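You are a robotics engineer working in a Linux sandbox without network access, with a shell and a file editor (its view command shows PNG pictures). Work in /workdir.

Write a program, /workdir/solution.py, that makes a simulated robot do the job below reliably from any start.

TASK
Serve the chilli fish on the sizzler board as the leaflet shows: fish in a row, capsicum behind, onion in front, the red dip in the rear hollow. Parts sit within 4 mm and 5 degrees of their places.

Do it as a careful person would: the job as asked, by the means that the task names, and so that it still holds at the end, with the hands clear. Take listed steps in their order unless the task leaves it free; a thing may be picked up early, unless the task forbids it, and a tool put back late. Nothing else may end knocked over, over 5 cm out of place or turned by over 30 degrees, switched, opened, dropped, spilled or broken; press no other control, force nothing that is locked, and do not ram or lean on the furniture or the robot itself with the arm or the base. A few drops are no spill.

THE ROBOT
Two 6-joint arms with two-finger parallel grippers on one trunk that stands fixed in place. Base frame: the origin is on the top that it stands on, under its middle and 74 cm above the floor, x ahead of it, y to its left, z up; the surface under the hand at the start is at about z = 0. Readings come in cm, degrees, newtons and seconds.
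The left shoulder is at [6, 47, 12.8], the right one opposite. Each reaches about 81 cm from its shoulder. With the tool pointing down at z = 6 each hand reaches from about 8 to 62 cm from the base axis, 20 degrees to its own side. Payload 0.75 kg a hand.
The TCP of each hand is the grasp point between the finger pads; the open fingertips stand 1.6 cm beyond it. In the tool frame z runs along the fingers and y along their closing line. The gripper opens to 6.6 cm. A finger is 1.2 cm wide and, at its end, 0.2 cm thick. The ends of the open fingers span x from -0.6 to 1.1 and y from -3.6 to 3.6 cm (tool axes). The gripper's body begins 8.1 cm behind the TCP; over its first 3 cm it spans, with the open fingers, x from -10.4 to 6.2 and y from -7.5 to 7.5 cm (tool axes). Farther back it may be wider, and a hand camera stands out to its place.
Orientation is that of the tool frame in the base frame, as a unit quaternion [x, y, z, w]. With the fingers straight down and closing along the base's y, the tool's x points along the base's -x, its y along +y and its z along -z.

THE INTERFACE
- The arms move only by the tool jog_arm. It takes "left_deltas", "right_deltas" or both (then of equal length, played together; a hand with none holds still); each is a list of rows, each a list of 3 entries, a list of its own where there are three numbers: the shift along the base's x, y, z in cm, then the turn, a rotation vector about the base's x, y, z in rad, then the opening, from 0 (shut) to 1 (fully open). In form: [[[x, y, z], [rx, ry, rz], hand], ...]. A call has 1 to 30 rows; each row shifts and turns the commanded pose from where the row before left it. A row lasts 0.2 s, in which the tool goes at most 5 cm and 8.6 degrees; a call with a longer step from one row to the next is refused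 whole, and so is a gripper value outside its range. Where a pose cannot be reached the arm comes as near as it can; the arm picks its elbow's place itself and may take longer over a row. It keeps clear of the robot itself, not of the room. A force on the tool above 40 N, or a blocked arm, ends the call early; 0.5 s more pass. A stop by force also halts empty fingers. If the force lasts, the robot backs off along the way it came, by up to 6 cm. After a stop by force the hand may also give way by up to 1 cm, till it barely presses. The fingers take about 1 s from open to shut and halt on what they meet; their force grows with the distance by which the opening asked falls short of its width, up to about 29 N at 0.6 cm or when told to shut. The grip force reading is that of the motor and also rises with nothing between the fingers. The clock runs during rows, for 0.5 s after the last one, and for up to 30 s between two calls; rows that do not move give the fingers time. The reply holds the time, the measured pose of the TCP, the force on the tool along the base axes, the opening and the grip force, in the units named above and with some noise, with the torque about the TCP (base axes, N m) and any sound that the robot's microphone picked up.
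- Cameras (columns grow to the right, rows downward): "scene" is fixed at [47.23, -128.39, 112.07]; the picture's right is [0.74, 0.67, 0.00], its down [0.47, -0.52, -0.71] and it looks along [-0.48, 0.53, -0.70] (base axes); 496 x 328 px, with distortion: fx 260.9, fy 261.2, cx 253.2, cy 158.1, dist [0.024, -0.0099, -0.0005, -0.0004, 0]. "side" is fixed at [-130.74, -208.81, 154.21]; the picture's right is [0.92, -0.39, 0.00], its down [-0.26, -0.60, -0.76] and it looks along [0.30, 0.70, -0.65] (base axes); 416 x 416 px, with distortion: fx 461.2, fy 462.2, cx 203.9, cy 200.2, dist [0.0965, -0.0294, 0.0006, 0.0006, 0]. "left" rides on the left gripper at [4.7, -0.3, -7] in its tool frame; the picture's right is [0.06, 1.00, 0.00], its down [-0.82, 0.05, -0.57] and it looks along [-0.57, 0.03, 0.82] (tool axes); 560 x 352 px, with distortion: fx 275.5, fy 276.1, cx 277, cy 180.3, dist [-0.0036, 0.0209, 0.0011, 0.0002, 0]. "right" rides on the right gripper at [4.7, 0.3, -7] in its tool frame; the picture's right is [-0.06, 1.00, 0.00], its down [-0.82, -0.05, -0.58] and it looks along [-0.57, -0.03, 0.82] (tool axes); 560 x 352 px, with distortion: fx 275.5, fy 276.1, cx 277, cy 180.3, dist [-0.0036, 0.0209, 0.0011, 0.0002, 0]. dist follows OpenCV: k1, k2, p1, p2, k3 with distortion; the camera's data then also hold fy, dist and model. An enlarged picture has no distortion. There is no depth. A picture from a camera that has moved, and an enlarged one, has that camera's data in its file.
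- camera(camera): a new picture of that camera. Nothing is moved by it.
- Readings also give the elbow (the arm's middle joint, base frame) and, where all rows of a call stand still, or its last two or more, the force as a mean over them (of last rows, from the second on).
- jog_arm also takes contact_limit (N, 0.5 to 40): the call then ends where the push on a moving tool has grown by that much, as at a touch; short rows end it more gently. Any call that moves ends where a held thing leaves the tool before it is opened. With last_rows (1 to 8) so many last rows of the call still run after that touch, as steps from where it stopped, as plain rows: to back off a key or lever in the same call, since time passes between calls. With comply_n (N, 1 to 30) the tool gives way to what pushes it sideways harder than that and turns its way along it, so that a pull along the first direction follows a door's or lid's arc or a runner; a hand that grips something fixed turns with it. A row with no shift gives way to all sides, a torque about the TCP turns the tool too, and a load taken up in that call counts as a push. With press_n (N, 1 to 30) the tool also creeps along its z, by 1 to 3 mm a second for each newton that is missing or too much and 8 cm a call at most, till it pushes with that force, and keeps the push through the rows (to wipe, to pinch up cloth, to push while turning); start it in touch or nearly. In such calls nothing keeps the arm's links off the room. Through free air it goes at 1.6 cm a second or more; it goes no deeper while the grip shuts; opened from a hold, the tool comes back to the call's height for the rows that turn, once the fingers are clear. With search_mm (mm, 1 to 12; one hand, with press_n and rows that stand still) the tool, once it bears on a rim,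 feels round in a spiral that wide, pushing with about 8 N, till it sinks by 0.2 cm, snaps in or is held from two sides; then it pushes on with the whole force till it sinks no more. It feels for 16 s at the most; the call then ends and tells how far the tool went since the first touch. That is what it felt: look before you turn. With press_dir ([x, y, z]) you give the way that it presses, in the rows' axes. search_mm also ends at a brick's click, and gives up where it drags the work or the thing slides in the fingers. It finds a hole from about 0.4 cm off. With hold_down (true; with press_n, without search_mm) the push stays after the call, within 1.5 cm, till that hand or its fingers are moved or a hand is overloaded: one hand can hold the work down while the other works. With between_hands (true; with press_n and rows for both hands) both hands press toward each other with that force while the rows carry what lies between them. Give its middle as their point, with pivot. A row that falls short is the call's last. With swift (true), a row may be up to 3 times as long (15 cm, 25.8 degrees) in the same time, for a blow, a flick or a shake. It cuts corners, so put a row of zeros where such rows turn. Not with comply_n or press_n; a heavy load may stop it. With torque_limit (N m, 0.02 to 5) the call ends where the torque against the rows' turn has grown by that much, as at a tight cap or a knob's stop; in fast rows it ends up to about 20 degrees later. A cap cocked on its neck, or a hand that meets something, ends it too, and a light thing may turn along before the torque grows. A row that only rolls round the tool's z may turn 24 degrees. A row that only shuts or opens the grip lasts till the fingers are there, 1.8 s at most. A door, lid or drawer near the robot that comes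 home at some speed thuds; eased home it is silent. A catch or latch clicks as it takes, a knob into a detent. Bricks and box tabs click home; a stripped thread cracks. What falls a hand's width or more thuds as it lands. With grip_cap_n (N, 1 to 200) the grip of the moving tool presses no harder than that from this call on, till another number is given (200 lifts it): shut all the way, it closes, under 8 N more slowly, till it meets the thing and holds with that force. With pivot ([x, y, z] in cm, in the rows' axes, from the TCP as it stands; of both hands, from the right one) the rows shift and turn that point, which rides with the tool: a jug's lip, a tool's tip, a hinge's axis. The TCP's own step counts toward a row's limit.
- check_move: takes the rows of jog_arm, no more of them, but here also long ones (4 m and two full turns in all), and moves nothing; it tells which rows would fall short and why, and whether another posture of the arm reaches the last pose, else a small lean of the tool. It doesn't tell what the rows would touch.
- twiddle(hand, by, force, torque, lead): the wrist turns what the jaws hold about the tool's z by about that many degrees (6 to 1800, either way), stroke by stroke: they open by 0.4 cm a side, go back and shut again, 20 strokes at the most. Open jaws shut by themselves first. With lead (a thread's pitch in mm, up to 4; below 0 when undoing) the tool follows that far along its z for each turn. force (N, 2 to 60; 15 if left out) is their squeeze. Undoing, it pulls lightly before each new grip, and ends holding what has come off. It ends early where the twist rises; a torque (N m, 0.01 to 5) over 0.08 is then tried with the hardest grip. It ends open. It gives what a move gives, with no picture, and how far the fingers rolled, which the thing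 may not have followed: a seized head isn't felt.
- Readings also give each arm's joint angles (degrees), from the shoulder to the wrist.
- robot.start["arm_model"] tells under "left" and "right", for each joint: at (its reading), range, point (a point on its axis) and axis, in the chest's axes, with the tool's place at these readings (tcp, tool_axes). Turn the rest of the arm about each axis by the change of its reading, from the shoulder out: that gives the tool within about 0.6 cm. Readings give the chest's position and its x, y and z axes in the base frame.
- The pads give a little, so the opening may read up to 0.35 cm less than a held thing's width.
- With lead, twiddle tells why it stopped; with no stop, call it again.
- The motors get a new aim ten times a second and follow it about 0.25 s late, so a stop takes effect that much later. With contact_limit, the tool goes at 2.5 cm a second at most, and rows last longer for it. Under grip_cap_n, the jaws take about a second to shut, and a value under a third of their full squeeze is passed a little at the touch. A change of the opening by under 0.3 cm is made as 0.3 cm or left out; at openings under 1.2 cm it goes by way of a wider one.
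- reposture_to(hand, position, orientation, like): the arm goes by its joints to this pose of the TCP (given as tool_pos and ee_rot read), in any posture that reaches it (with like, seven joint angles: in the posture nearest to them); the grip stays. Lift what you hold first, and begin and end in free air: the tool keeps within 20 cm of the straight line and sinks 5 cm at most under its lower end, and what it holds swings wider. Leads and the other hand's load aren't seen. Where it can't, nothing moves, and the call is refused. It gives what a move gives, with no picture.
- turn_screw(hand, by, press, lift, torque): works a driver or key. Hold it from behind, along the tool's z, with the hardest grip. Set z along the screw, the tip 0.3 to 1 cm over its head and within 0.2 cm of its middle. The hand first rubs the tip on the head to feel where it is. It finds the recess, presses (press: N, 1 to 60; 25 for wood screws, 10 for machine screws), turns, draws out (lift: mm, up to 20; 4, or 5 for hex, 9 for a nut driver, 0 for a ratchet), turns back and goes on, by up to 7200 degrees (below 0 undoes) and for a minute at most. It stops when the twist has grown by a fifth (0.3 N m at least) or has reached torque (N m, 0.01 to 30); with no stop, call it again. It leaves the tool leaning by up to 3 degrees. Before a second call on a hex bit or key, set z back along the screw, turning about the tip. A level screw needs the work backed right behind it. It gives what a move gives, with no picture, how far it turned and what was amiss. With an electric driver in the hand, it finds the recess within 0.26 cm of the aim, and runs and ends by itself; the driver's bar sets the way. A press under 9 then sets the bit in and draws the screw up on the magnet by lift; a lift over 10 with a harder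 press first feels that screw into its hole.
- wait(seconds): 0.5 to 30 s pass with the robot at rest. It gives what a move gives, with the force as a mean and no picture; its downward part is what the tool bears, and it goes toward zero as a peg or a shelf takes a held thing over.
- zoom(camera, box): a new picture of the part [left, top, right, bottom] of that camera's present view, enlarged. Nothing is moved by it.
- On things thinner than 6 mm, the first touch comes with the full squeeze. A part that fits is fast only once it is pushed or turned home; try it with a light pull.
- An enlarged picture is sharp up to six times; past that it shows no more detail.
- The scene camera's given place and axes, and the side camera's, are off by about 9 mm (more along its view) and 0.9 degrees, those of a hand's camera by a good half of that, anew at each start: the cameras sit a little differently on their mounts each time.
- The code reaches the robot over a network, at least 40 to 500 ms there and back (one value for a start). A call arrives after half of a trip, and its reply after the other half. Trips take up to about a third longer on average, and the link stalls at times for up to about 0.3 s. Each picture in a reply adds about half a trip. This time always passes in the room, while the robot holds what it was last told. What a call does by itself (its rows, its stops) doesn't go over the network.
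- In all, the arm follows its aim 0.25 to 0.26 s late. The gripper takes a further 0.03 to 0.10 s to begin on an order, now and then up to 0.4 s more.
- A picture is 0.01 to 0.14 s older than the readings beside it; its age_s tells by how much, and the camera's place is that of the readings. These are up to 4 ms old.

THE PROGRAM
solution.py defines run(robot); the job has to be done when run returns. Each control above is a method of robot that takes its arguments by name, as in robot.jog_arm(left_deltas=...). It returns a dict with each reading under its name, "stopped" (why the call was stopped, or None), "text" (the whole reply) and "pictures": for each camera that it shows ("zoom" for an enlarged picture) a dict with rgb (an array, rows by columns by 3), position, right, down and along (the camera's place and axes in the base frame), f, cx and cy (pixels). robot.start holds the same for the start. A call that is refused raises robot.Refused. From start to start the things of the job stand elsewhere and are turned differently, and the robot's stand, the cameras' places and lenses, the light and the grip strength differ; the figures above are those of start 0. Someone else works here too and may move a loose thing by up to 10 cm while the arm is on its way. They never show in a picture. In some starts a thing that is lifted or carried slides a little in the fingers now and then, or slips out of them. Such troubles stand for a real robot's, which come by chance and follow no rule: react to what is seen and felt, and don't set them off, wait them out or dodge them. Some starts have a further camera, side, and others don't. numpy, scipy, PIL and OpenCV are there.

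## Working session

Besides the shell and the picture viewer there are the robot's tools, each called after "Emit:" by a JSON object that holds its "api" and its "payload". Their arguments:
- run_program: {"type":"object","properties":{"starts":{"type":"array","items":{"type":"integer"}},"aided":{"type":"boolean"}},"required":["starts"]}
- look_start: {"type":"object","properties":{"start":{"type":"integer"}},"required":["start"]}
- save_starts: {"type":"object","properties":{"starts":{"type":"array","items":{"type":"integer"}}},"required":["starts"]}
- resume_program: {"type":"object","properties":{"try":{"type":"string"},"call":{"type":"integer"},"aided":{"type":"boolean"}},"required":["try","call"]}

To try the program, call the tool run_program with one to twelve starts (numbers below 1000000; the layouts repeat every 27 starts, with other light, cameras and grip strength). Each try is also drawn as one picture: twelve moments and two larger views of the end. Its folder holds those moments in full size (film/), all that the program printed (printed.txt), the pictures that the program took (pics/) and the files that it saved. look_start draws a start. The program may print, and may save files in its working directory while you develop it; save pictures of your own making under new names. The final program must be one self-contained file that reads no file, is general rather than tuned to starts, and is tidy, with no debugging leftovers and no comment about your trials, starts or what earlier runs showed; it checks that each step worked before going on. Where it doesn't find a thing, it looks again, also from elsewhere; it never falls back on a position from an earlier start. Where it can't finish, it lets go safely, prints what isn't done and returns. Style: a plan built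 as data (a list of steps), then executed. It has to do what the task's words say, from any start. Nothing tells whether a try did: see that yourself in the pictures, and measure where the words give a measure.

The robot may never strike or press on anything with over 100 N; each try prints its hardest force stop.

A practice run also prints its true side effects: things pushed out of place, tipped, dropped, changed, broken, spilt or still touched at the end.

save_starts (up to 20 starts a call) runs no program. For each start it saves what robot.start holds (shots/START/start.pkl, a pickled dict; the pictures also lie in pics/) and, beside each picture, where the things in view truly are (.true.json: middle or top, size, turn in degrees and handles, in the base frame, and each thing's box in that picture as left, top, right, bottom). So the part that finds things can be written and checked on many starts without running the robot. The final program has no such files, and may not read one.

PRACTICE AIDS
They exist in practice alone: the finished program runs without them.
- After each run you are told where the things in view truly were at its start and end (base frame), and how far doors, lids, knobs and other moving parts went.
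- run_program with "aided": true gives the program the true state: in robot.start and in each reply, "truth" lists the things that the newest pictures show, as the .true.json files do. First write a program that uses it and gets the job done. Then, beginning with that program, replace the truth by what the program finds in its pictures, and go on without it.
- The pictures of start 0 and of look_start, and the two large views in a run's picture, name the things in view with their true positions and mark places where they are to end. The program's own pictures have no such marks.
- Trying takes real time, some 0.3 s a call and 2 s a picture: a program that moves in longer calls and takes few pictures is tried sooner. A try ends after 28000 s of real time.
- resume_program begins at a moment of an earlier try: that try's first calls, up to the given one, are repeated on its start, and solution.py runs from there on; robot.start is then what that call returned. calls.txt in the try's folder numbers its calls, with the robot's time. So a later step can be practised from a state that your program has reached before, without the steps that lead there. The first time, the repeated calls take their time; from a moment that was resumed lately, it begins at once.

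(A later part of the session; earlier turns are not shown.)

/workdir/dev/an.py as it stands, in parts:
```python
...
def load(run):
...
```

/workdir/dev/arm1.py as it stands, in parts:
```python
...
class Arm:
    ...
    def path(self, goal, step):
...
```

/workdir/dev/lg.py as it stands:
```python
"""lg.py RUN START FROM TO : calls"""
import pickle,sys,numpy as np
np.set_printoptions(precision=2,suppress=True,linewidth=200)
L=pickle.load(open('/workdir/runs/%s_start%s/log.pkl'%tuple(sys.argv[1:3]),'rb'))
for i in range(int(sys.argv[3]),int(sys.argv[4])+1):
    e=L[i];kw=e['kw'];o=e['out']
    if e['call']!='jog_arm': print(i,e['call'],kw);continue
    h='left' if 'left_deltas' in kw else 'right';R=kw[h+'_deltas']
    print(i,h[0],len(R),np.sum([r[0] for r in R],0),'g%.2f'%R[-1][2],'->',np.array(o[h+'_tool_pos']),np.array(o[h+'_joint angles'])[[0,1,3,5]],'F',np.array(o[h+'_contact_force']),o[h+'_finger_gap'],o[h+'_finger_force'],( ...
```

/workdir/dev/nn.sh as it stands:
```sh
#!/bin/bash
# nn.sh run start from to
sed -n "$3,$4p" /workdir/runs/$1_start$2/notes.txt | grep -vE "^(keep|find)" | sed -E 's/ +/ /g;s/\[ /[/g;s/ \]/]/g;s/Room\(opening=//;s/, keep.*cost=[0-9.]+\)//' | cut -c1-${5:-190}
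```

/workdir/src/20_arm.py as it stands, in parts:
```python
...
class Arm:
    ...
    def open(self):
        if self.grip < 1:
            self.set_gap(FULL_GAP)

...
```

```bash
cd /workdir; python3 - <<'E'
import pickle,numpy as np
L=pickle.load(open('runs/020_start33/log.pkl','rb'));last=None
for i in range(613,len(L)):
    for t in L[i]['out'].get('truth') or []:
        if 'soy' in t['name'] and (t['centre'],t['tilt'])!=last: print(i,L[i]['out'].get('t'),t['centre'],t['tilt']);last=(t['centre'],t['tilt'])
E
dev/nn.sh 020 33 975 1052; sed -n 452,484p runs/020_start33/notes.txt | grep -E "soy"
```

```text
613 None [34.0, 25.3, 4.1] 0
614 1200.3 [28.1, 6.4, 5.2] 5
1127 2269.8 [28.0, 6.4, 5.2] 5
1480 3014.1 [28.0, 6.8, 5.2] 5
1628 3320.1 [24.6, 6.8, 3.7] 77
1686 3424.7 [24.9, 13.0, 4.3] 76
1688 3427.1 [24.9, 13.1, 4.3] 76
1690 3430.0 [25.1, 14.3, 4.3] 77
1692 3432.4 [25.3, 14.9, 4.3] 77
1716 3484.3 [25.4, 15.1, 4.3] 77
1747 3538.5 [28.2, -19.6, 4.3] 77
1748 None [26.9, -23.4, 2.6] 159
1749 3540.9 [26.4, -23.2, 2.4] 165
 examine onion best 0.43 tilt 164 upright 0.33 [31.09 6.54 3.54] TRUE-est [0.15 0.25 0.09] yaw 94.5 tilt 2 pic 1416
TROUBLE onion it cannot be made out how the onion lies
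SURVEY, missing []
 align dish 0.92 20 0.04 [-0.03 0.03 0.08 -0.3 -0. -0.02]
 measure onion 0.63 20 0.10 [31.05 6.7 1.88] 93.6 TRUE-est [0.04 -0.07 0.07] yaw 170.2 tilt 2 pic 1473
 examine onion best 0.86 tilt 11 upright 0.86 [30.78 6.92 2.28] TRUE-est [0.19 -0.18 -0.32] yaw 3.6 tilt 2 pic 1477
 align dish 0.92 19 0.08 [-0.03 0.02 0.01 -0.01 0.05 -0.09]
 measure onion 0.44 9 0.14 [30.92 6.72 1.89] -97.7 TRUE-est [0.17 -0.08 0.06] yaw 1.6 tilt 2 pic 1479
 align dish 0.80 16 0.12 [-0.03 0.03 0.02 0.03 -0.01 0.05]
 measure onion 0.58 13 0.13 [31.1 6.63 1.83] -94.6 TRUE-est [-0.01 0. 0.12] yaw -1.6 tilt 0 pic 1481
CHECK onion 0 0.12 -0.8 t=3014 (-0.1 0.2 0.0|-3|0)
 align dish 0.83 17 0.07 [0. -0.01 -0. -0.01 0.01 0.]
 measure soy dip 0.35 41 0.04 [28.15 7.22 2.02] 4.2 TRUE-est [0.14 -0.78 1.48] yaw -79.3 tilt 5 pic 1483
 align dish 0.99 25 0.09 [0.07 -0.02 0. 0.03 0.02 -0.02]
 measure soy dip 0.33 39 0.05 [28.48 6.5 2.01] 4.2 TRUE-est [-0.19 -0.06 1.49] yaw -79.3 tilt 5 pic 1486
 align dish 0.98 28 0.07 [0.06 -0.01 -0.01 0.01 0.02 0.03]
 measure soy dip 0.31 41 0.03 [27.91 6.39 2.04] 4.2 TRUE-est [0.38 0.05 1.46] yaw -79.3 tilt 5 pic 1488
TROUBLE soy dip the soy dip is not where it was
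keep soy dip [0.09]
find soy dip 0.68 [28.4  6. ] 0.34
keep soy dip [0.1]
find soy dip 0.63 [28.4  6. ] 0.45
SURVEY, missing ['soy dip']
```

```bash
cd /workdir; for f in runs/01[79]_*/notes.txt runs/020_*/notes.txt; do echo "== $f"; sed -E 's/ +/ /g;s/\[ /[/g;s/ \]/]/g' $f | awk '/^CHECK dish/{p=1} /^CHECK fish/{if(p)exit} p&&/^(CHECK|LEG| shut|TROUBLE)/' | sed -E 's/CHECK dish /C/; s/t=[0-9]+ //; s/LEG (left|right) \[0. (-?)6.75 1.3 ?\] 0.70 tip [0-9.]+ /\1 \2w /; s/cost.*//; s/ shut ([0-9.]+) .*/g\1/; s/TROUBLE dish the (left|right) (arm was stopped|hand does)/T/; s/\(stopped in row [0-9]+ \(left hand\): (.{14}).*/\1/' | tr '\n' '|'; echo; done 2>&1 | paste - - | sed 's/== runs.//; s/.notes.txt//' | cut -c1-330
```

```text
017_start1	C0 34.05 91.7 far|left w lean 14 |g0.40|C1 0.35 1.1 (-0.2 0.1 0.0|-1|0)|left -w lean 0 |g0.40|C2 0.15 1.1 (0.1 -0.2 0.0|1|0)|
017_start16	C0 32.88 97.3 far|left w lean -9 |g0.52|C1 0.26 1.1 (-0.1 0.1 0.0|-1|0)|left -w lean 0 |TROUBLE dish the fingers do not get down beside the dish|C0 0.27 1.1 (-0.1 0.1 0.0|-1|0)|left -w lean 14 |g0.40|C1 0.09 0.7 (0.1 -0.0 0.0|1|0)|
017_start25	C0 33.27 88.4 far|left w lean 0 |g0.38|C1 0.18 0.1 (-0.1 -0.1 0.0|0|0)|
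017_start7	C0 33.97 93.7 far|left w lean -19 |g0.57|T not get where it should|C0 0.33 0.0 (-0.4 -0.2 0.0|0|0)|left -w lean 0 |g0.40|C1 0.15 1.5 (-0.2 -0.2 0.0|2|2)|left -w lean 0 |g0.38|C2 0.48 0.0 (-0.1 0.4 0.0|0|0)|left -w lean 0 |g0.42|C3 0.11 0.6 (0.0 0.1 0.0|0|0)|
017_start8	C0 37.05 82.0 far|left w lean 14 |g0.38|C1 0.49 2.4 (-0.0 0.3 0.0|-2|2)|left -w lean 0 |TROUBLE dish the dish is not where it was|C0 0.50 2.4 (-0.0 0.3 0.0|-2|2)|right -w lean 0 |T not get where it should|C0 0.50 2.4 (-0.0 0.3 0.0|-2|2)|left -w lean 14 |g0.42|C1 0.45 0.0 (-0.1 0.1 0.0|0|0)|left -w lean 14 |TROUBLE dis
017_start9	C0 36.60 73.6 far|left w lean 9 |g0.39|C1 0.22 0.6 (-0.1 0.2 0.0|0|0)|left -w lean 0 |g0.42|C2 0.13 0.3 (0.2 0.2 0.0|0|0)|
019_start10	C0 34.00 84.6 far|left w lean 0 |g0.37|C1 0.12 0.1 (-0.0 -0.2 0.0|0|0)|
019_start2	C0 36.95 90.0 far|left w lean 9 |g0.38|C1 0.32 -0.8 (0.2 0.2 0.0|-1|0)|left -w lean 0 |g0.38|C2 0.11 0.1 (0.2 0.1 0.0|0|0)|
019_start21	C0 35.11 87.4 far|left w lean 18 |g0.38|C1 0.23 -0.7 (0.1 0.3 0.0|-1|0)|left -w lean 0 |g0.40|C2 0.08 0.6 (0.2 0.2 0.0|0|0)|
019_start26	C0 33.88 83.6 far|left w lean 4 |g0.40|C1 0.22 -1.8 (0.1 0.3 0.0|-2|3)|left -w lean 0 |g0.47|C2 0.07 0.5 (0.1 0.1 0.0|0|0)|
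019_start4	C0 35.96 84.5 far|left w lean 14 |g0.38|C1 0.19 -1.1 (0.1 0.1 0.0|-1|0)|
019_start9	C0 36.69 73.5 far|left w lean 9 |g0.39|C1 0.14 -0.9 (-0.1 0.0 0.0|0|0)|
020_start33	C0 34.59 94.8 far|left w lean -14 |g0.57|T not get where it should|C0 0.26 0.6 (-0.2 -0.0 0.0|0|0)|left -w lean -4 |g0.38|C1 0.34 -0.0 (0.3 0.1 0.0|0|0)|left -w lean -4 |g0.42|T the held thing|C0 0.21 0.9 (0.2 0.0 0.0|1|0)|
020_start34	C0 34.06 93.5 far|left w lean -19 |g0.57|T the arm was bl|C0 5.50 10.0 far|left -w lean 0 |g0.38|C1 0.32 0.5 (-0.0 0.3 0.0|0|0)|left -w lean 0 |g0.42|C2 0.25 0.1 (0.2 0.2 0.0|0|0)|left -w lean 0 |g0.42|C3 0.17 0.4 (0.1 0.1 0.0|0|0)|
020_start35	C0 37.10 81.8 far|left w lean 14 |g0.38|C1 0.51 -1.0 (0.1 0.4 0.0|-1|3)|left -w lean -4 |g0.40|T the held thing|C0 0.12 0.2 (0.1 0.1 0.0|0|0)|
020_start36	C0 36.63 73.4 far|left w lean 9 |g0.39|C1 0.12 0.0 (0.1 0.3 0.0|0|0)|
020_start38	C0 36.40 103.3 far|left w lean 9 |g0.38|C1 0.06 -0.4 (0.1 0.2 0.0|-1|0)|
020_start39	C0 35.50 82.5 far|left w lean 4 |g0.40|C1 0.14 -0.0 (0.1 -0.1 0.0|0|0)|
020_start43	C0 32.89 97.0 far|left w lean -9 |g0.55|C1 0.20 -0.9 (-0.1 0.2 0.0|-1|0)|
020_start44	C0 35.85 89.0 far|left w lean -4 |g0.38|C1 0.17 -0.0 (0.2 -0.2 0.0|0|0)|
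020_start45	C0 35.40 88.0 far|left w lean -4 |g0.37|C1 0.73 -0.1 (0.6 0.0 -0.1|0|2)|left -w lean 0 |g0.39|T the held thing|C0 0.77 0.7 (0.6 0.2 -0.1|1|2)|left w lean 9 |g0.39|C1 0.04 0.3 (-0.1 -0.0 0.0|1|0)|
020_start51	C0 32.87 91.9 far|left w lean 0 |g0.38|C1 0.13 0.0 (0.1 -0.2 0.0|0|0)|
```

```bash
cd /workdir; cat > dev/st.py <<'E'
import sys,glob,re,collections,numpy as np
np.set_printoptions(precision=2,suppress=True,linewidth=200)
D=collections.defaultdict(list)
for run in sorted(sum([glob.glob('/workdir/runs/%s_start*'%p) for p in sys.argv[1:]],[])):
    R=collections.defaultdict(list)
    for l in open(run+'/notes.txt'):
        m=re.match(r'\s+measure (\D+) ([\d.]+) (\d+) ([\d.]+) \[([^\]]*)\] (\S+) TRUE-est \[([^\]]*)\] yaw (\S+) tilt (\d+)',l)
        if not m: continue
        p=np.array(m[5].split(),float);e=np.array(m[7].split(),float)
        if p[2]<1.2 or float(m[2])<.7 or abs(e).max()>.8: continue
        k=m[1]
        if k not in('dish',) and abs(p[2]-2)<.05: continue
        y=float(m[8]);y=y if abs(y)<8 else 0
        R[k].append(np.r_[e,y])
    for k in R: D[k]+=[(np.mean(R[k],0),np.std(R[k],0),len(R[k]))]
    if 'dish' in R: print(run[-11:],' '.join('%s%s'%(k[:2],np.mean(R[k],0)[:2]) for k in ('dish','fish','capsicum','onion','soy dip','chilli dip','spoon','lime') if k in R))
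for k,v in D.items():
    print(k,'mean',np.mean([x[0] for x in v],0),'sd between',np.std([x[0] for x in v],0),'sd within',np.mean([x[1] for x in v],0),sum(x[2] for x in v))
E
python3 dev/st.py 019 020
```

```text
019_start10 di[-0.11  0.08] fi[-0.12  0.03] ca[-0.21  0.08] on[-0.03  0.04] so[ 0.09 -0.  ] ch[0.01 0.07] sp[-0.   -0.21]
/019_start2 di[-0.03 -0.04] fi[ 0.02 -0.05] ca[-0.05 -0.03] on[ 0.   -0.03] so[-0.21  0.03] ch[-0.21 -0.01] sp[-0.01 -0.07]
019_start21 di[ 0.18 -0.02] fi[ 0.17 -0.06] ca[-0.02  0.03] on[ 0.11 -0.  ] so[ 0.05 -0.01] ch[ 0.03 -0.01] sp[ 0.12 -0.05]
019_start26 di[ 0.04 -0.01] fi[ 0.   -0.06] ca[-0.04 -0.09] on[ 0.07 -0.09] so[-0.04 -0.02] ch[-0.03 -0.  ]
/019_start4 di[0.01 0.03] fi[0.06 0.03] ca[-0.03  0.05] on[0.01 0.01] so[ 0.16 -0.08] ch[ 0.14 -0.02] sp[-0.04 -0.17]
/019_start9 di[-0.07  0.05] fi[-0.03  0.02] ca[-0.16  0.12] on[-0.03  0.02] so[ 0.08 -0.03] ch[0.06 0.04] sp[-0.08 -0.2 ] li[ 0.09 -0.11]
020_start33 di[-0.07 -0.01] fi[ 0.04 -0.05] ca[-0.06 -0.02] on[ 0.06 -0.03] ch[-0.   -0.03] sp[ 0.01 -0.11] li[-0.05 -0.06]
020_start34 di[-0.01  0.01] fi[0.08 0.06] ca[-0.    0.09] on[0.08 0.17] so[-0.05  0.02] ch[-0.03  0.12] sp[0.06 0.11] li[-0.06 -0.04]
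020_start35 di[0.02 0.  ] fi[ 0.11 -0.01] ca[0.02 0.02] on[ 0.13 -0.02] so[0.09 0.07] ch[0.09 0.  ] sp[ 0.03 -0.01] li[-0.05  0.  ]
020_start36 di[ 0.15 -0.04] fi[ 0.11 -0.04] ca[ 0.08 -0.04] on[0.15 0.06] so[-0.09 -0.09] ch[-0.07  0.01] sp[0.1  0.14] li[-0.06 -0.06]
020_start38 di[ 0.05 -0.07] fi[ 0.05 -0.11] ca[-0.02 -0.03] on[ 0.07 -0.11] so[-0.21 -0.03] ch[-0.16 -0.07] sp[-0.05  0.05] li[-0.16  0.02]
020_start39 di[ 0.03 -0.  ] fi[-0.01 -0.  ] ca[-0.01 -0.  ] on[0.09 0.02] so[0.16 0.  ] ch[0.11 0.04] sp[0.01 0.05] li[ 0.07 -0.15]
020_start43 di[-0.04  0.03] fi[-0.01 -0.01] ca[-0.09  0.05] on[0.03 0.03] so[0.05 0.01] ch[-0.01  0.03] sp[0.03 0.08] li[-0.03  0.06]
020_start44 di[-0.01 -0.02] fi[ 0.03 -0.01] ca[-0.09  0.06] on[0.06 0.09] so[0.05 0.  ] ch[0.08 0.04] sp[-0.03 -0.01] li[ 0.05 -0.01]
020_start45 di[-0.04  0.09] fi[-0.02  0.06] ca[-0.08  0.02] on[ 0.05 -0.03] so[0.1  0.07] ch[0.08 0.06] sp[-0.08 -0.23] li[ 0.04 -0.1 ]
020_start51 di[-0.09 -0.03] fi[-0.02 -0.02] ca[-0.05  0.03] on[0.06 0.04] so[-0.27 -0.03] ch[-0.09 -0.04] sp[0.04 0.15] li[-0.17 -0.03]
dish mean [ 0.    0.    0.06 -0.03] sd between [0.08 0.04 0.04 0.32] sd within [0.04 0.03 0.03 0.13] 73
fish mean [ 0.03 -0.01  0.02 -0.46] sd between [0.07 0.05 0.03 0.36] sd within [0.06 0.07 0.03 0.4 ] 212
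capsicum mean [-0.05  0.02  0.04 -0.62] sd between [0.07 0.05 0.02 0.43] sd within [0.05 0.05 0.02 0.26] 80
onion mean [ 0.06  0.01  0.07 -0.58] sd between [0.05 0.06 0.01 0.34] sd within [0.07 0.06 0.03 0.21] 100
soy dip mean [-0.   -0.    0.05  0.  ] sd between [0.13 0.04 0.03 0.  ] sd within [0.04 0.02 0.03 0.  ] 60
chilli dip mean [0.   0.01 0.06 0.  ] sd between [0.09 0.05 0.05 0.  ] sd within [0.02 0.03 0.02 0.  ] 45
spoon mean [ 0.01 -0.03 -0.02  0.24] sd between [0.06 0.12 0.04 0.5 ] sd within [0.04 0.04 0.03 0.26] 59
lime mean [-0.03 -0.04 -0.16  0.  ] sd between [0.08 0.06 0.06 0.  ] sd within [0.01 0.01 0.01 0.  ] 29
```

```bash
cd /workdir; cat > dev/gs.py <<'E'
import sys,glob,re,collections,numpy as np
D=collections.defaultdict(list)
for run in sorted(sum([glob.glob('/workdir/runs/%s_start*'%p) for p in sys.argv[1:]],[])):
    leg=None
    for l in open(run+'/notes.txt'):
        l=re.sub(r'\s+',' ',l).replace('[ ','[').replace(' ]',']')
        if l.startswith('CHECK'):
            m=re.match(r'CHECK (\D+) (\d+) (\S+) (\S+)',l);kind=m[1]
            if leg and leg[1] and int(m[2]): D[leg[0]].append((float(m[3]),abs(float(m[4]))*(kind[-3:] not in('dip','ime'))))
            leg=None
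        if l.startswith('TROUBLE') and leg: D[leg[0]].append((9,9));leg=None
        if l.startswith('LEG'):
            m=re.match(r'LEG (\w+) \[([^\]]*)\] (\S+) tip (\S+) lean (\S+) cost \S+ \[([^\]]*)\] -> \[([^\]]*)\]',l)
            a=np.array(m[6].split(),float);b=np.array(m[7].split(),float)
            leg=((kind.replace('onion','chunk').replace('capsicum','chunk'),m[2],m[3],'far' if np.hypot(*(a-b[:2]))>1.5 else 'near',)+((int(round(int(m[5]),-1)),) if 'lean' in sys.argv else ()),abs(b[2]-2)>.01)
for k in sorted(D):
    v=np.array(D[k]);ok=v[v[:,0]<9]
    if len(ok): print(k,'n',len(v),'troubles',len(v)-len(ok),'median %.2f %.1f'%tuple(np.median(ok,0)),'p90 %.2f %.1f'%tuple(np.percentile(ok,90,0)),'accepted %.2f'%np.mean((v[:,0]<.22)&(v[:,1]<2.8)))
    else: print(k,'n',len(v),'all trouble')
E
python3 dev/gs.py 017 019 020
```

```text
('chilli dip', '0. 0. 3.3', '5.60', 'far') n 28 troubles 6 median 0.13 0.0 p90 0.18 0.0 accepted 0.75
('chilli dip', '0. 0. 3.3', '5.60', 'near') n 4 troubles 0 median 0.14 0.0 p90 0.15 0.0 accepted 1.00
('chunk', '0. 0. 1.4', '2.45', 'far') n 17 troubles 4 median 0.11 0.4 p90 0.17 1.0 accepted 0.71
('chunk', '0. 0. 1.6', '2.45', 'far') n 2 all trouble
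('chunk', '0. 0.25 0.8', '3.60', 'far') n 55 troubles 15 median 0.15 0.7 p90 0.31 2.0 accepted 0.58
('chunk', '0. 0.25 0.8', '3.60', 'near') n 10 troubles 0 median 0.12 0.3 p90 0.19 1.0 accepted 1.00
('chunk', '0. 0.35 0.8', '3.65', 'far') n 9 troubles 0 median 0.21 0.3 p90 0.29 0.7 accepted 0.67
('chunk', '0. 0.35 0.8', '3.65', 'near') n 5 troubles 0 median 0.10 0.1 p90 0.13 0.5 accepted 1.00
('chunk', '0. 1. 0.8', '3.80', 'far') n 28 troubles 2 median 0.15 0.5 p90 0.37 1.5 accepted 0.71
('chunk', '0. 1. 0.8', '3.80', 'near') n 7 troubles 0 median 0.19 1.1 p90 0.38 1.6 accepted 0.57
('chunk', '0.02 -0.41 1.1', '3.50', 'far') n 1 all trouble
('chunk', '0.1 -0.27 1.01', '3.50', 'far') n 1 all trouble
('dish', '0. -6.75 1.3', '0.70', 'far') n 1 troubles 0 median 0.32 0.5 p90 0.32 0.5 accepted 0.00
('dish', '0. -6.75 1.3', '0.70', 'near') n 20 troubles 7 median 0.15 0.4 p90 0.43 1.0 accepted 0.45
('dish', '0. 6.75 1.3', '0.70', 'far') n 22 troubles 3 median 0.20 0.7 p90 0.49 1.2 accepted 0.45
('dish', '0. 6.75 1.3', '0.70', 'near') n 1 troubles 0 median 0.04 0.3 p90 0.04 0.3 accepted 1.00
('fish', '-0. -0.22 1.08', '4.45', 'near') n 1 all trouble
('fish', '-0.01 -0.1 1.45', '4.45', 'near') n 1 all trouble
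('fish', '-0.6 0.08 1.3', '3.30', 'far') n 1 troubles 0 median 0.13 1.7 p90 0.13 1.7 accepted 1.00
('fish', '0. -0.2 1.3', '4.55', 'far') n 4 troubles 1 median 0.05 0.6 p90 0.07 0.8 accepted 0.75
('fish', '0. -0.2 1.7', '4.55', 'far') n 3 all trouble
('fish', '0. 0. 1.3', '4.55', 'far') n 4 troubles 0 median 0.18 0.5 p90 0.43 0.8 accepted 0.75
('fish', '0. 0.08 1.3', '3.30', 'far') n 2 troubles 1 median 0.10 0.3 p90 0.10 0.3 accepted 0.50
('fish', '0. 0.08 1.3', '3.30', 'near') n 2 all trouble
('fish', '0. 0.08 1.7', '3.30', 'near') n 1 troubles 0 median 0.09 1.1 p90 0.09 1.1 accepted 1.00
('fish', '0. 0.2 1.3', '4.55', 'far') n 63 troubles 9 median 0.13 1.0 p90 0.25 2.4 accepted 0.67
('fish', '0. 0.2 1.3', '4.55', 'near') n 27 troubles 0 median 0.15 1.1 p90 0.29 3.2 accepted 0.59
('fish', '0. 0.2 1.7', '4.55', 'far') n 1 troubles 0 median 0.13 1.1 p90 0.13 1.1 accepted 1.00
('fish', '0. 0.35 1.3', '4.55', 'far') n 46 troubles 2 median 0.13 0.7 p90 0.29 1.4 accepted 0.76
('fish', '0. 0.35 1.3', '4.55', 'near') n 11 troubles 0 median 0.14 0.3 p90 0.26 0.7 accepted 0.82
('fish', '0. 0.35 1.7', '4.55', 'far') n 1 troubles 0 median 0.06 0.3 p90 0.06 0.3 accepted 1.00
('fish', '0. 0.6 1.3', '4.55', 'far') n 1 troubles 0 median 0.05 0.2 p90 0.05 0.2 accepted 1.00
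('lime', '0. 0. 1.9', '4.05', 'far') n 26 troubles 6 median 0.14 0.0 p90 0.21 0.0 accepted 0.69
('lime', '0. 0. 1.9', '4.05', 'near') n 5 troubles 1 median 0.14 0.0 p90 0.22 0.0 accepted 0.60
('soy dip', '0. 0. 3.3', '5.60', 'far') n 24 troubles 3 median 0.13 0.0 p90 0.20 0.0 accepted 0.79
('soy dip', '0. 0. 3.3', '5.60', 'near') n 3 troubles 0 median 0.10 0.0 p90 0.24 0.0 accepted 0.67
('spoon', '-1. 0. 0.7', '0.75', 'far') n 2 all trouble
('spoon', '-2.8 0. 0.7', '0.75', 'far') n 2 all trouble
('spoon', '2.3 0. 0.9', '1.40', 'far') n 20 troubles 3 median 0.23 0.4 p90 0.41 1.2 accepted 0.35
('spoon', '2.3 0. 0.9', '1.40', 'near') n 16 troubles 4 median 0.17 0.8 p90 0.26 1.1 accepted 0.62
('spoon', '2.3 0. 1.', '1.40', 'far') n 1 all trouble
('spoon', '3.8 0. 0.9', '1.40', 'far') n 2 troubles 0 median 0.32 0.9 p90 0.42 1.2 accepted 0.50
('spoon', '3.8 0. 1.', '1.40', 'far') n 1 troubles 0 median 0.30 2.7 p90 0.30 2.7 accepted 0.00
```

```bash
cd /workdir; dev/nn.sh 020 34 44 61; echo; dev/nn.sh 020 34 345 354; echo; dev/nn.sh 020 34 648 661; echo; dev/nn.sh 020 39 640 650;dev/nn.sh 020 39 668 690 | grep -E "LEG|CHECK"; echo;  dev/nn.sh 020 43 574 584; dev/nn.sh 020 43 590 620 | grep -E "LEG|CHECK| at "
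```

```text
 home dish 0.99 51 0.13 [36.4 36.78 0.31] 1.4 TRUE-est [0.3 0.15 0.09] yaw -0.4 tilt 0 pic 57
 home dish 0.96 26 0.16 [36.5 36.84 0.41] 1.2 TRUE-est [0.2 0.09 -0.01] yaw -0.2 tilt 0 pic 60
 home dish 0.95 20 0.15 [36.42 36.9 0.42] 1.2 TRUE-est [0.28 0.02 -0.02] yaw -0.2 tilt 0 pic 62
 at 0.45 [0.03 0.03 0.04 -0. 0. 0.] [0.6 0.5 1.5]
 shut 0.57 0.70 28.10
 feel 0.99 30 0.09 [0.03 -0.14 0.03 16.12 -0.41 1.89] tilt 16.8 gap 0.42 TRUE-est [0.25 0.05 0.02] yaw 0.3 tilt 17 pic 66
 feel 1.00 29 0.09 [-0.15 -0.01 0.03 -1.38 -16.79 1.97] tilt 16.4 gap 0.42 TRUE-est [0.18 0.09 0.06] yaw -0.3 tilt 16 pic 69
 align board 0.98 37 0.26 [-0.04 -0.16 0.03 -0.27 -0.4 0.16]
 put [-0.34 -0.52 -4.38 -0.38 -1.1 -0.2] 3.82
 feel 1.00 29 0.09 [-0.15 -0.01 0.03 -1.53 -16.82 1.8] tilt 16.8 gap 0.42 TRUE-est [0.13 -0.09 -0.02] yaw 0.2 tilt 17 pic 72
 align board 0.97 32 0.27 [-0.01 -0.04 0.02 -0.07 -0.04 0.03]
 put [-0. -0.07 -3.89 -0.79 -0.47 0.02] 3.83
 feel 1.00 29 0.09 [-0.15 -0.01 0.03 -1.54 -16.84 1.88] tilt 16.7 gap 0.42 TRUE-est [0.1 -0.06 0.04] yaw 0.2 tilt 17 pic 75
 align board 0.94 30 0.26 [-0. -0.01 -0.01 0.1 -0.08 0.02]
 put [0.05 -0.01 -4.19 -0.43 -0.62 0.09] 3.84
GO FAILED 78 [0.02 -0.15 0.94 -0.85 -0.55 0.01] [45.82 2.61 8.21] [-6. 6.1 -6.7] 0.9638550229073651 [42.01 53.37 36.86 19.61 84.78 -48.]
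TROUBLE dish the left arm was stopped (stopped in row 5 (left hand): the arm was blocked; the commanded pose is now the measured one)

 put [-0.57 0.18 -1.04 -0.21 0.26 -0.41] 0.03
 feel 0.84 18 0.05 [-0.05 0.12 -0.19 -0.8 -1. -0.53] tilt 1.4 gap 2.20 TRUE-est [-0. 0.05 0.09] yaw -1.7 tilt 2 pic 482
 align dish 0.00 0 0.30 [0. 0. 0. 0. 0. 0.]
 align board 0.84 23 0.15 [0.44 -0.02 -0.09 -0.59 0.24 -0.51]
 put [0.55 0.1 -0.98 -0.44 0.13 -0.24] 0.03
 set [-0.08 -0.09 -0.05 -0.22 0.13 0.02] [-0.6 0.6 4.4]
 align dish 0.00 0 0.30 [0. 0. 0. 0. 0. 0.]
 align board 0.34 57 0.11 [-0.11 0.19 -0.02 -0.34 0.34 -1.27]
TROUBLE capsicum the board is not where it was

CHECK spoon 1 0.10 -0.7 t=1505 (-0.0 0.1 0.0|-1|0)
 align tray 0.99 49 0.09 [-0.09 -0.09 0.01 -0.02 0.01 -0.06]
 measure lime 0.98 49 0.01 [28.28 25.26 0.49] -1.0 TRUE-est [0.05 -0.01 -0.09] yaw -88.0 tilt 0 pic 819
CHECK lime 0 40.36 91.0 t=1509 far
LEG left [0. 0. 1.9] 4.05 tip 1.40 lean 29 cost 8.9 [28.28 25.26] -> [28.52 -15.09 1.4] 132 tilt 0
 home lime 0.98 49 0.02 [28.31 25.26 0.43] -1.0 TRUE-est [0.02 -0. -0.03] yaw -88.0 tilt 0 pic 821
 home lime 0.95 49 0.01 [28.25 25.2 0.38] -1.0 TRUE-est [0.08 0.06 0.02] yaw -88.0 tilt 0 pic 825
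 home lime 0.94 49 0.01 [28.25 25.26 0.4] -1.0 TRUE-est [0.08 -0.01 0.] yaw -88.0 tilt 0 pic 827
 at 0.7 [0.1 0.01 0.02 -0. -0. 0.01] [-0.1 -0.1 2.3]
 shut 3.84 4.05 4.50
 feel 0.95 34 0.01 [0. -0.03 -0.08 -0.34 0.36 -0.] tilt 0.6 gap 3.84 TRUE-est [0.05 0.03 0.01] yaw -87.9 tilt 1 pic 831
GO FAILED 838 [0.11 -13.71 -1.22 -0.22 0.07 -73.13] [28.25 -14.85 5.56] [-1.6 3. -1.1] 0.8041757887138172 [76.67 43.64 58.65 -31.04 85.01 -70.57]
TROUBLE lime the left hand does not get where it should

 measure soy dip 0.99 51 0.01 [36.51 -5.42 1.3] 91.7 TRUE-est [0.16 0. 0.1] yaw -96.0 tilt 0 pic 794
 align dish 0.48 10 0.14 [-0.03 0.08 0.01 0.04 -0.01 0.04]
 align board 0.98 58 0.13 [0.14 0.07 -0.03 0.06 -0.07 0.14]
 measure soy dip 0.99 51 0.01 [36.51 -5.41 1.31] 91.7 TRUE-est [0.16 -0.01 0.09] yaw -96.0 tilt 0 pic 797
CHECK soy dip 1 0.12 -180.0 t=1436 (0.1 0.2 0.0|0|0)
 align tray 0.95 51 0.07 [0.49 0.11 0.01 -0.01 -0.19 -0.27]
 measure chilli dip 0.91 51 0.01 [48.82 36.65 0.59] -3.4 TRUE-est [-0.03 -0.13 -0.19] yaw -90.9 tilt 0 pic 799
CHECK chilli dip 0 42.11 84.9 t=1441 far
LEG left [0. 0. 3.3] 5.60 tip 2.50 lean 29 cost 7.8 [48.82 36.65] -> [43.45 -5.11 1.4] 151 tilt 0
TROUBLE chilli dip a pose is out of the left arm's reach
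CHECK fish 0 0.24 0.7 t=1496 (-0.1 0.1 0.0|0|0)
CHECK chilli dip 0 42.07 107.2 t=1499 far
LEG left [0. 0. 3.3] 5.60 tip 2.50 lean 29 cost 7.8 [48.81 36.61] -> [43.43 -5.11 1.4] -28 tilt 0

 align board 0.96 65 0.24 [0.01 -0.08 0.03 -0.15 -0.15 0.05]
 home spoon 0.67 49 0.05 [26.46 8.37 1.4] -97.3 TRUE-est [-0.12 -0.04 -0.01] yaw -0.4 tilt 0 pic 701
 align dish 0.55 10 0.23 [-0.03 -0.02 -0. -0.02 0. 0.03]
 align board 0.98 33 0.30 [-0.14 0.02 0.01 -0.03 0.02 -0.07]
 home spoon 0.62 49 0.04 [26.5 8.83 1.4] -97.3 TRUE-est [-0.16 -0.5 -0.01] yaw -0.4 tilt 0 pic 704
 align dish 0.47 10 0.22 [0.04 -0.15 0.02 -0.12 -0.01 0.15]
 align board 0.99 28 0.30 [-0.05 0.01 0. -0. 0.01 -0.01]
 home spoon 0.68 49 0.06 [26.34 7.42 1.33] -97.7 TRUE-est [0. 0.91 0.06] yaw -0.0 tilt 0 pic 706
 at 0.7 [-0.09 0.13 -0.33 0.01 0. 0.] [0.8 -0.5 -0.7]
TROUBLE spoon the fingers do not get down beside the spoon
CHECK spoon 0 0.42 -0.6 t=1325 (0.3 -0.0 0.0|-1|0)
LEG left [2.3 0. 0.9] 1.40 tip 0.50 lean 10 cost 5.3 [26.34 8.24] -> [26.37 8.65 1.4] -96 tilt 0
 at 0.7 [0. 0. 0.03 -0. 0. -0.] [-0.1 -1.3 1.]
```

```bash
cd /workdir; python3 dev/lg.py 020 34 829 845; python3 - <<'E'
import pickle,numpy as np
np.set_printoptions(precision=2,suppress=True,linewidth=200)
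L=pickle.load(open('runs/020_start34/log.pkl','rb'))
for i in range(832,838): print(i,L[i]['out']['t'],L[i]['out']['left_joint angles'],L[i]['out']['text'][-300:].replace('\n',' | ') if i==832 else '')
for r in L[832]['kw']['left_deltas']: print(np.array(r[0]),np.array(r[1]))
E
```

```text
829 l 3 [0 0 0] g0.00 -> [28.69 25.15  2.73] [ 35.   20.3 108.2  77.5] F [ 2.1 -0.3  2.4] 3.84 4.5 
830 l 3 [ 0.49 -0.31  2.83] g0.00 -> [28.63 25.15  4.33] [ 35.   18.1 107.7  79.6] F [-0.2  0.4 -2.3] 3.84 4.6 
831 camera {'camera': 'left'}
832 l 2 [-0.01  0.01  0.39] g0.00 -> [28.73 25.09  4.8 ] [ 35.   17.8 107.3  80.4] F [-0.2  0.8 -3.1] 3.84 4.4 
833 l 30 [ -1.27 -32.01   1.65] g0.00 -> [28.05 -1.56  6.96] [76.7 43.6 58.9 84.9] F [-1.5  5.3 -0.5] 3.84 4.8 
834 l 9 [-0.01 -8.27 -1.34] g0.00 -> [28.05 -1.59  6.97] [76.7 43.6 58.9 84.9] F [-0.5  4.3 -1. ] 3.84 4.2 
835 l 14 [ -0.14 -13.66  -1.02] g0.00 -> [28.05 -1.61  6.97] [76.7 43.6 58.8 84.9] F [-0.5  4.1 -0.2] 3.84 4.6 
836 l 14 [ -0.14 -13.64  -1.02] g0.00 -> [28.04 -1.62  6.96] [76.7 43.6 58.8 84.9] F [-1.1  4.7 -0.2] 3.84 4.4 
837 l 14 [ -0.13 -13.63  -1.01] g0.00 -> [28.04 -1.64  6.97] [76.7 43.6 58.7 84.9] F [-1.6  3.  -1.1] 3.84 4.6 
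838 l 27 [ 0.97 27.1  -1.91] g0.00 -> [28.84 25.13  4.86] [ 35.2  18.2 106.5  81.2] F [ 3.7 -2.6 -0.7] 3.84 3.9 
839 l 8 [-0.23  0.36 -3.04] g0.00 -> [28.77 25.35  2.87] [ 34.8  19.9 108.4  77.5] F [ 1.4 -0.3  1.9] 3.84 4.1 
840 l 3 [0 0 0] g0.69 -> [28.78 25.38  2.82] [ 34.5  19.9 108.5  77.4] F [ 0.2 -1.1  0.8] 4.52 0.2 
841 l 3 [0 0 0] g0.69 -> [28.77 25.41  2.8 ] [ 34.5  20.  108.6  77.4] F [-0.7 -0.4  0.7] 4.52 0.1 
842 l 6 [ 0.37 -0.27  6.28] g0.69 -> [28.66 25.5   7.68] [ 34.5  14.4 105.9  85.1] F [-1.5  0.  -2. ] 4.52 0.1 
843 l 11 [ 14.01 -11.6   14.46] g0.69 -> [43.18 13.68 22.74] [ 42.4  31.8  43.7 104.5] F [-4.8  5.9 -3.1] 4.52 0.1 
844 l 3 [0 0 0] g1.00 -> [43.18 13.66 22.76] [ 42.4  31.8  43.6 104.6] F [-3.6  1.7 -1.6] 6.61 0.0 
845 camera {'camera': 'left'}
832 1529.4 [35.0, 17.8, 0.0, 107.3, 14.4, 80.4, 29.4] ght_finger_force: 0.0 | right_joint angles: [21.0, -28.3, 0.0, 115.8, -2.2, 91.3, 22.9] | right_elbow: [-2.4, -50.2, 42.0] | left joints allow a turn about the tool's z of: [200.0, -140.0] | chest position: [-0.01, -0.01, 12.79] | chest axes: [[1.0, 0.0, 0.0], [0.0, 1.0, 0.0], [0.0, 0.0, 1.0]] | stops so far: 2
833 1535.4 [76.7, 43.6, 0.0, 58.9, -31.1, 84.9, -70.5] 
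834 1536.4 [76.7, 43.6, 0.0, 58.9, -31.1, 84.9, -70.5] 
835 1537.3 [76.7, 43.6, 0.0, 58.8, -31.1, 84.9, -70.5] 
836 1538.3 [76.7, 43.6, 0.0, 58.8, -31.1, 84.9, -70.5] 
837 1539.3 [76.7, 43.6, 0.0, 58.7, -31.1, 84.9, -70.5] 
[-0.01  0.01  0.39] [ 0. -0.  0.]
[0 0 0] [0 0 0]
```

```bash
cd /workdir; cat dev/lib.py | head -50; cat > /tmp/q1.py <<'E'
import sys;sys.path.insert(0,'/workdir/dev')
from lib import *
import glob
P=[]
for run in sorted(glob.glob('runs/01[79]_*')+glob.glob('runs/020_*')):
    try: L=pickle.load(open(run+'/log.pkl','rb'))
    except Exception: continue
    for e in L:
        if e['call']=='jog_arm':
            h='left' if 'left_deltas' in e['kw'] else 'right';q=e['out'][h+'_joint angles']
            if abs(q[0])>70: P.append((abs(q[0]),run[-11:],h,q,e['out'][h+'_tool_pos']))
P.sort(key=lambda p:-p[0])
for p in P[:25]: print(p)
print(len(P))
E
python3 /tmp/q1.py
```

```text
import glob,pickle,json,sys,time
for f in sorted(glob.glob('/workdir/src/[1-8]*.py')): exec(compile(open(f).read(),f,'exec'))
np.set_printoptions(precision=2,suppress=True,linewidth=170)
from an import load
class Fake:
    def __init__(s,start): s.start=start
def rgb(p): return dict(p,rgb=cv2.imread(p['file'])[...,::-1].copy())
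def mkview(e,arms,h=None):
    h=h or e['kw']['camera'];a=arms[h];a.read(e.get('state',e['out']));P=e['out']['pictures'];v=View(rgb(P.get('zoom') or P[h]),a);v.file=(P.get('zoom') or P[h])['file'];v.tag=e['tag'];return v
def mkarms(log):
    r=Fake(log[0]['out']);return {h:Arm(r,h) for h in('left','right')}
def img(v,gamma=.8): return (255*(np.clip(v.pixels[...,::-1],0,255)/255)**gamma).astype(np.uint8).copy()
def grid(ims,cols,out='pics/m.png',sc=1):
    h=max(i.shape[0] for i in ims);w=max(i.shape[1] for i in ims);M=np.zeros(((len(ims)+cols-1)//cols*h,cols*w,3),np.uint8)
    for k,i in enumerate(ims): M[k//cols*h:k//cols*h+i.shape[0],k%cols*w:k%cols*w+i.shape[1]]=i if i.ndim==3 else i[...,None]
    cv2.imwrite(out,cv2.resize(M,None,fx=sc,fy=sc,interpolation=cv2.INTER_AREA))
def dots(im,uv,c=(0,255,0),k=1):
    for p in uv:
        if abs(p).max()<5000: cv2.circle(im,(int(round((p[0]+.5)*k-.5)),int(round((p[1]+.5)*k-.5))),1 if k>1 else 0,c,-1)
def recal(run):
    """arms calibrated offline + all views (cached calibration)"""
    import os
    log=load(run);arms=mkarms(log)
    E=[e for e in log[1:] if e['call'] in('camera','zoom') and e['kw']['camera'] in arms]
    V=[mkview(e,arms) for e in E]
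    f=run+'/cal.pkl'
    if not os.path.exists(f):
        C=[v for v in V if v.tag in('survey','calib',None)]
        for a in arms.values(): calibrate_mount(a,[v for v in C if v.arm is a][:6])
        for v in C: v.update()
        b,sc=Overhead(C,'wood',2).find(36.6,22,range(-120,-59,3),1)[0]
        b,sh=calibrate_joints(C,b)
        pickle.dump(({h:(a.mount,a.bias) for h,a in arms.items()},b),open(f,'wb'))
    c,b=pickle.load(open(f,'rb'))
    for h,a in arms.items(): a.mount,a.bias=c[h]
    for v,e in zip(V,E): v.update();v.e=e
    return log,arms,V,b
def topview(v,frame,hx,hy,z,s=30,gamma=.7):
    x,y=np.meshgrid(np.arange(-hx,hx,1/s),-np.arange(-hy,hy,1/s))
    P=place(frame,np.stack([x,y,0*x+z],-1));uv=v.project(P).astype(np.float32)
    return cv2.remap(img(v,gamma),uv[...,0],uv[...,1],cv2.INTER_CUBIC)
def tpose(t,foot=False): return flat(*t['centre'][:2],t['foot_top_z'][0] if foot else t['centre'][2],t['yaw'])
def plot(x,Y,w=1300,h=230,lim=None):
    Y=np.array(Y,float).reshape(len(x),-1);im=np.full((h,w,3),255,np.uint8);lo,hi=lim or (Y.min()-1e-3,Y.max()+1e-3);x=np.array(x,float)
    X=40+(x-x.min())/(np.ptp(x)+1e-9)*(w-50);f=lambda y:h-15-(y-lo)/(hi-lo)*(h-25)
    st=10**np.floor(np.log10((hi-lo)/2.5));st*=1 if (hi-lo)/st<12 else 2
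    for t in np.arange(np.ceil(lo/st),hi/st)*st: cv2.line(im,(40,int(f(t))),(w,int(f(t))),(220,220,220));cv2.putText(im,'%g'%round(t,3),(0,int(f(t))+4),0,.35,(0,0,0))
    for t in np.linspace(x.min(),x.max(),12): cv2.putText(im,'%.4g'%t,(int(30+(t-x.min())/(np.ptp(x)+1e-9)*(w-50)),h-2),0,.35,(0,0,0))
    for y,c in zip(Y.T,[(0,0,255),(0,150,0),(255,0,0),(0,150,200),(200,0,200),(0,0,0)]):
        for a,b in zip(X,f(y)): cv2.circle(im,(int(a),int(np.clip(b,-5,h+5))),2,c,-1)
(76.8, '/017_start1', 'right', [76.8, 18.3, 0.0, 84.5, -12.6, 70.9, 65.1], [20.69, -2.56, 13.3])
(76.8, '/017_start8', 'left', [76.8, 40.4, 0.0, 57.3, -19.5, 93.3, -4.9], [23.94, -0.2, 9.33])
(76.8, '/017_start8', 'left', [76.8, 36.8, 0.0, 66.1, -20.6, 81.1, -76.7], [24.38, -0.91, 7.84])
(76.8, '/017_start8', 'left', [76.8, 36.9, 0.0, 66.0, -20.6, 81.1, -76.8], [24.4, -0.98, 7.86])
(76.8, '/017_start8', 'left', [76.8, 36.9, 0.0, 66.0, -20.6, 81.1, -76.8], [24.4, -1.01, 7.87])
(76.8, '/017_start8', 'left', [76.8, 36.9, 0.0, 65.9, -20.6, 81.1, -76.8], [24.4, -1.03, 7.87])
(76.8, '/017_start8', 'left', [76.8, 36.9, 0.0, 65.9, -20.6, 81.0, -76.8], [24.41, -1.05, 7.9])
(76.8, '/017_start8', 'left', [76.8, 36.9, 0.0, 65.8, -20.7, 81.0, -76.8], [24.41, -1.07, 7.9])
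(76.8, '/017_start8', 'left', [76.8, 36.9, 0.0, 65.8, -20.7, 80.9, -76.9], [24.4, -1.13, 7.89])
(76.8, '/019_start2', 'left', [76.8, 15.2, 0.0, 103.3, 14.5, 51.6, 131.7], [12.18, 3.61, 6.66])
(76.8, '/019_start2', 'left', [76.8, 15.1, 0.0, 103.4, 14.5, 51.5, 131.7], [12.17, 3.63, 6.66])
(76.8, '/019_start2', 'left', [76.8, 15.1, 0.0, 103.4, 14.5, 51.5, 131.7], [12.16, 3.64, 6.67])
(76.7, '017_start16', 'right', [76.7, 18.0, 0.0, 85.9, -13.2, 70.1, 67.5], [20.85, -2.97, 12.91])
(76.7, '017_start16', 'left', [76.7, 36.8, 0.0, 68.8, -21.3, 68.2, -102.6], [25.04, -4.13, 6.56])
(76.7, '017_start16', 'left', [76.7, 36.9, 0.0, 68.6, -21.3, 68.2, -102.7], [25.04, -4.17, 6.55])
(76.7, '017_start16', 'left', [76.7, 36.9, 0.0, 68.6, -21.3, 68.2, -102.7], [25.04, -4.2, 6.56])
(76.7, '017_start16', 'left', [76.7, 37.0, 0.0, 68.5, -21.3, 68.2, -102.7], [25.04, -4.23, 6.55])
(76.7, '017_start16', 'left', [76.7, 37.0, 0.0, 68.5, -21.3, 68.2, -102.7], [25.04, -4.25, 6.56])
(76.7, '/017_start7', 'left', [76.7, 41.2, 0.0, 63.4, -31.8, 79.8, -75.5], [28.17, -1.68, 6.77])
(76.7, '/017_start7', 'left', [76.7, 41.3, 0.0, 63.3, -31.8, 79.8, -75.5], [28.15, -1.74, 6.79])
(76.7, '/017_start7', 'left', [76.7, 41.3, 0.0, 63.3, -31.8, 79.8, -75.5], [28.15, -1.77, 6.8])
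(76.7, '/017_start7', 'left', [76.7, 41.3, 0.0, 63.2, -31.8, 79.8, -75.5], [28.15, -1.8, 6.82])
(76.7, '/017_start7', 'left', [76.7, 41.3, 0.0, 63.1, -31.8, 79.8, -75.5], [28.14, -1.83, 6.83])
(76.7, '/017_start7', 'left', [76.7, 41.4, 0.0, 63.1, -31.8, 79.7, -75.5], [28.14, -1.85, 6.83])
(76.7, '/017_start7', 'left', [76.7, 40.8, 0.0, 63.1, -31.7, 80.1, -75.8], [28.1, -1.8, 7.31])
679
```

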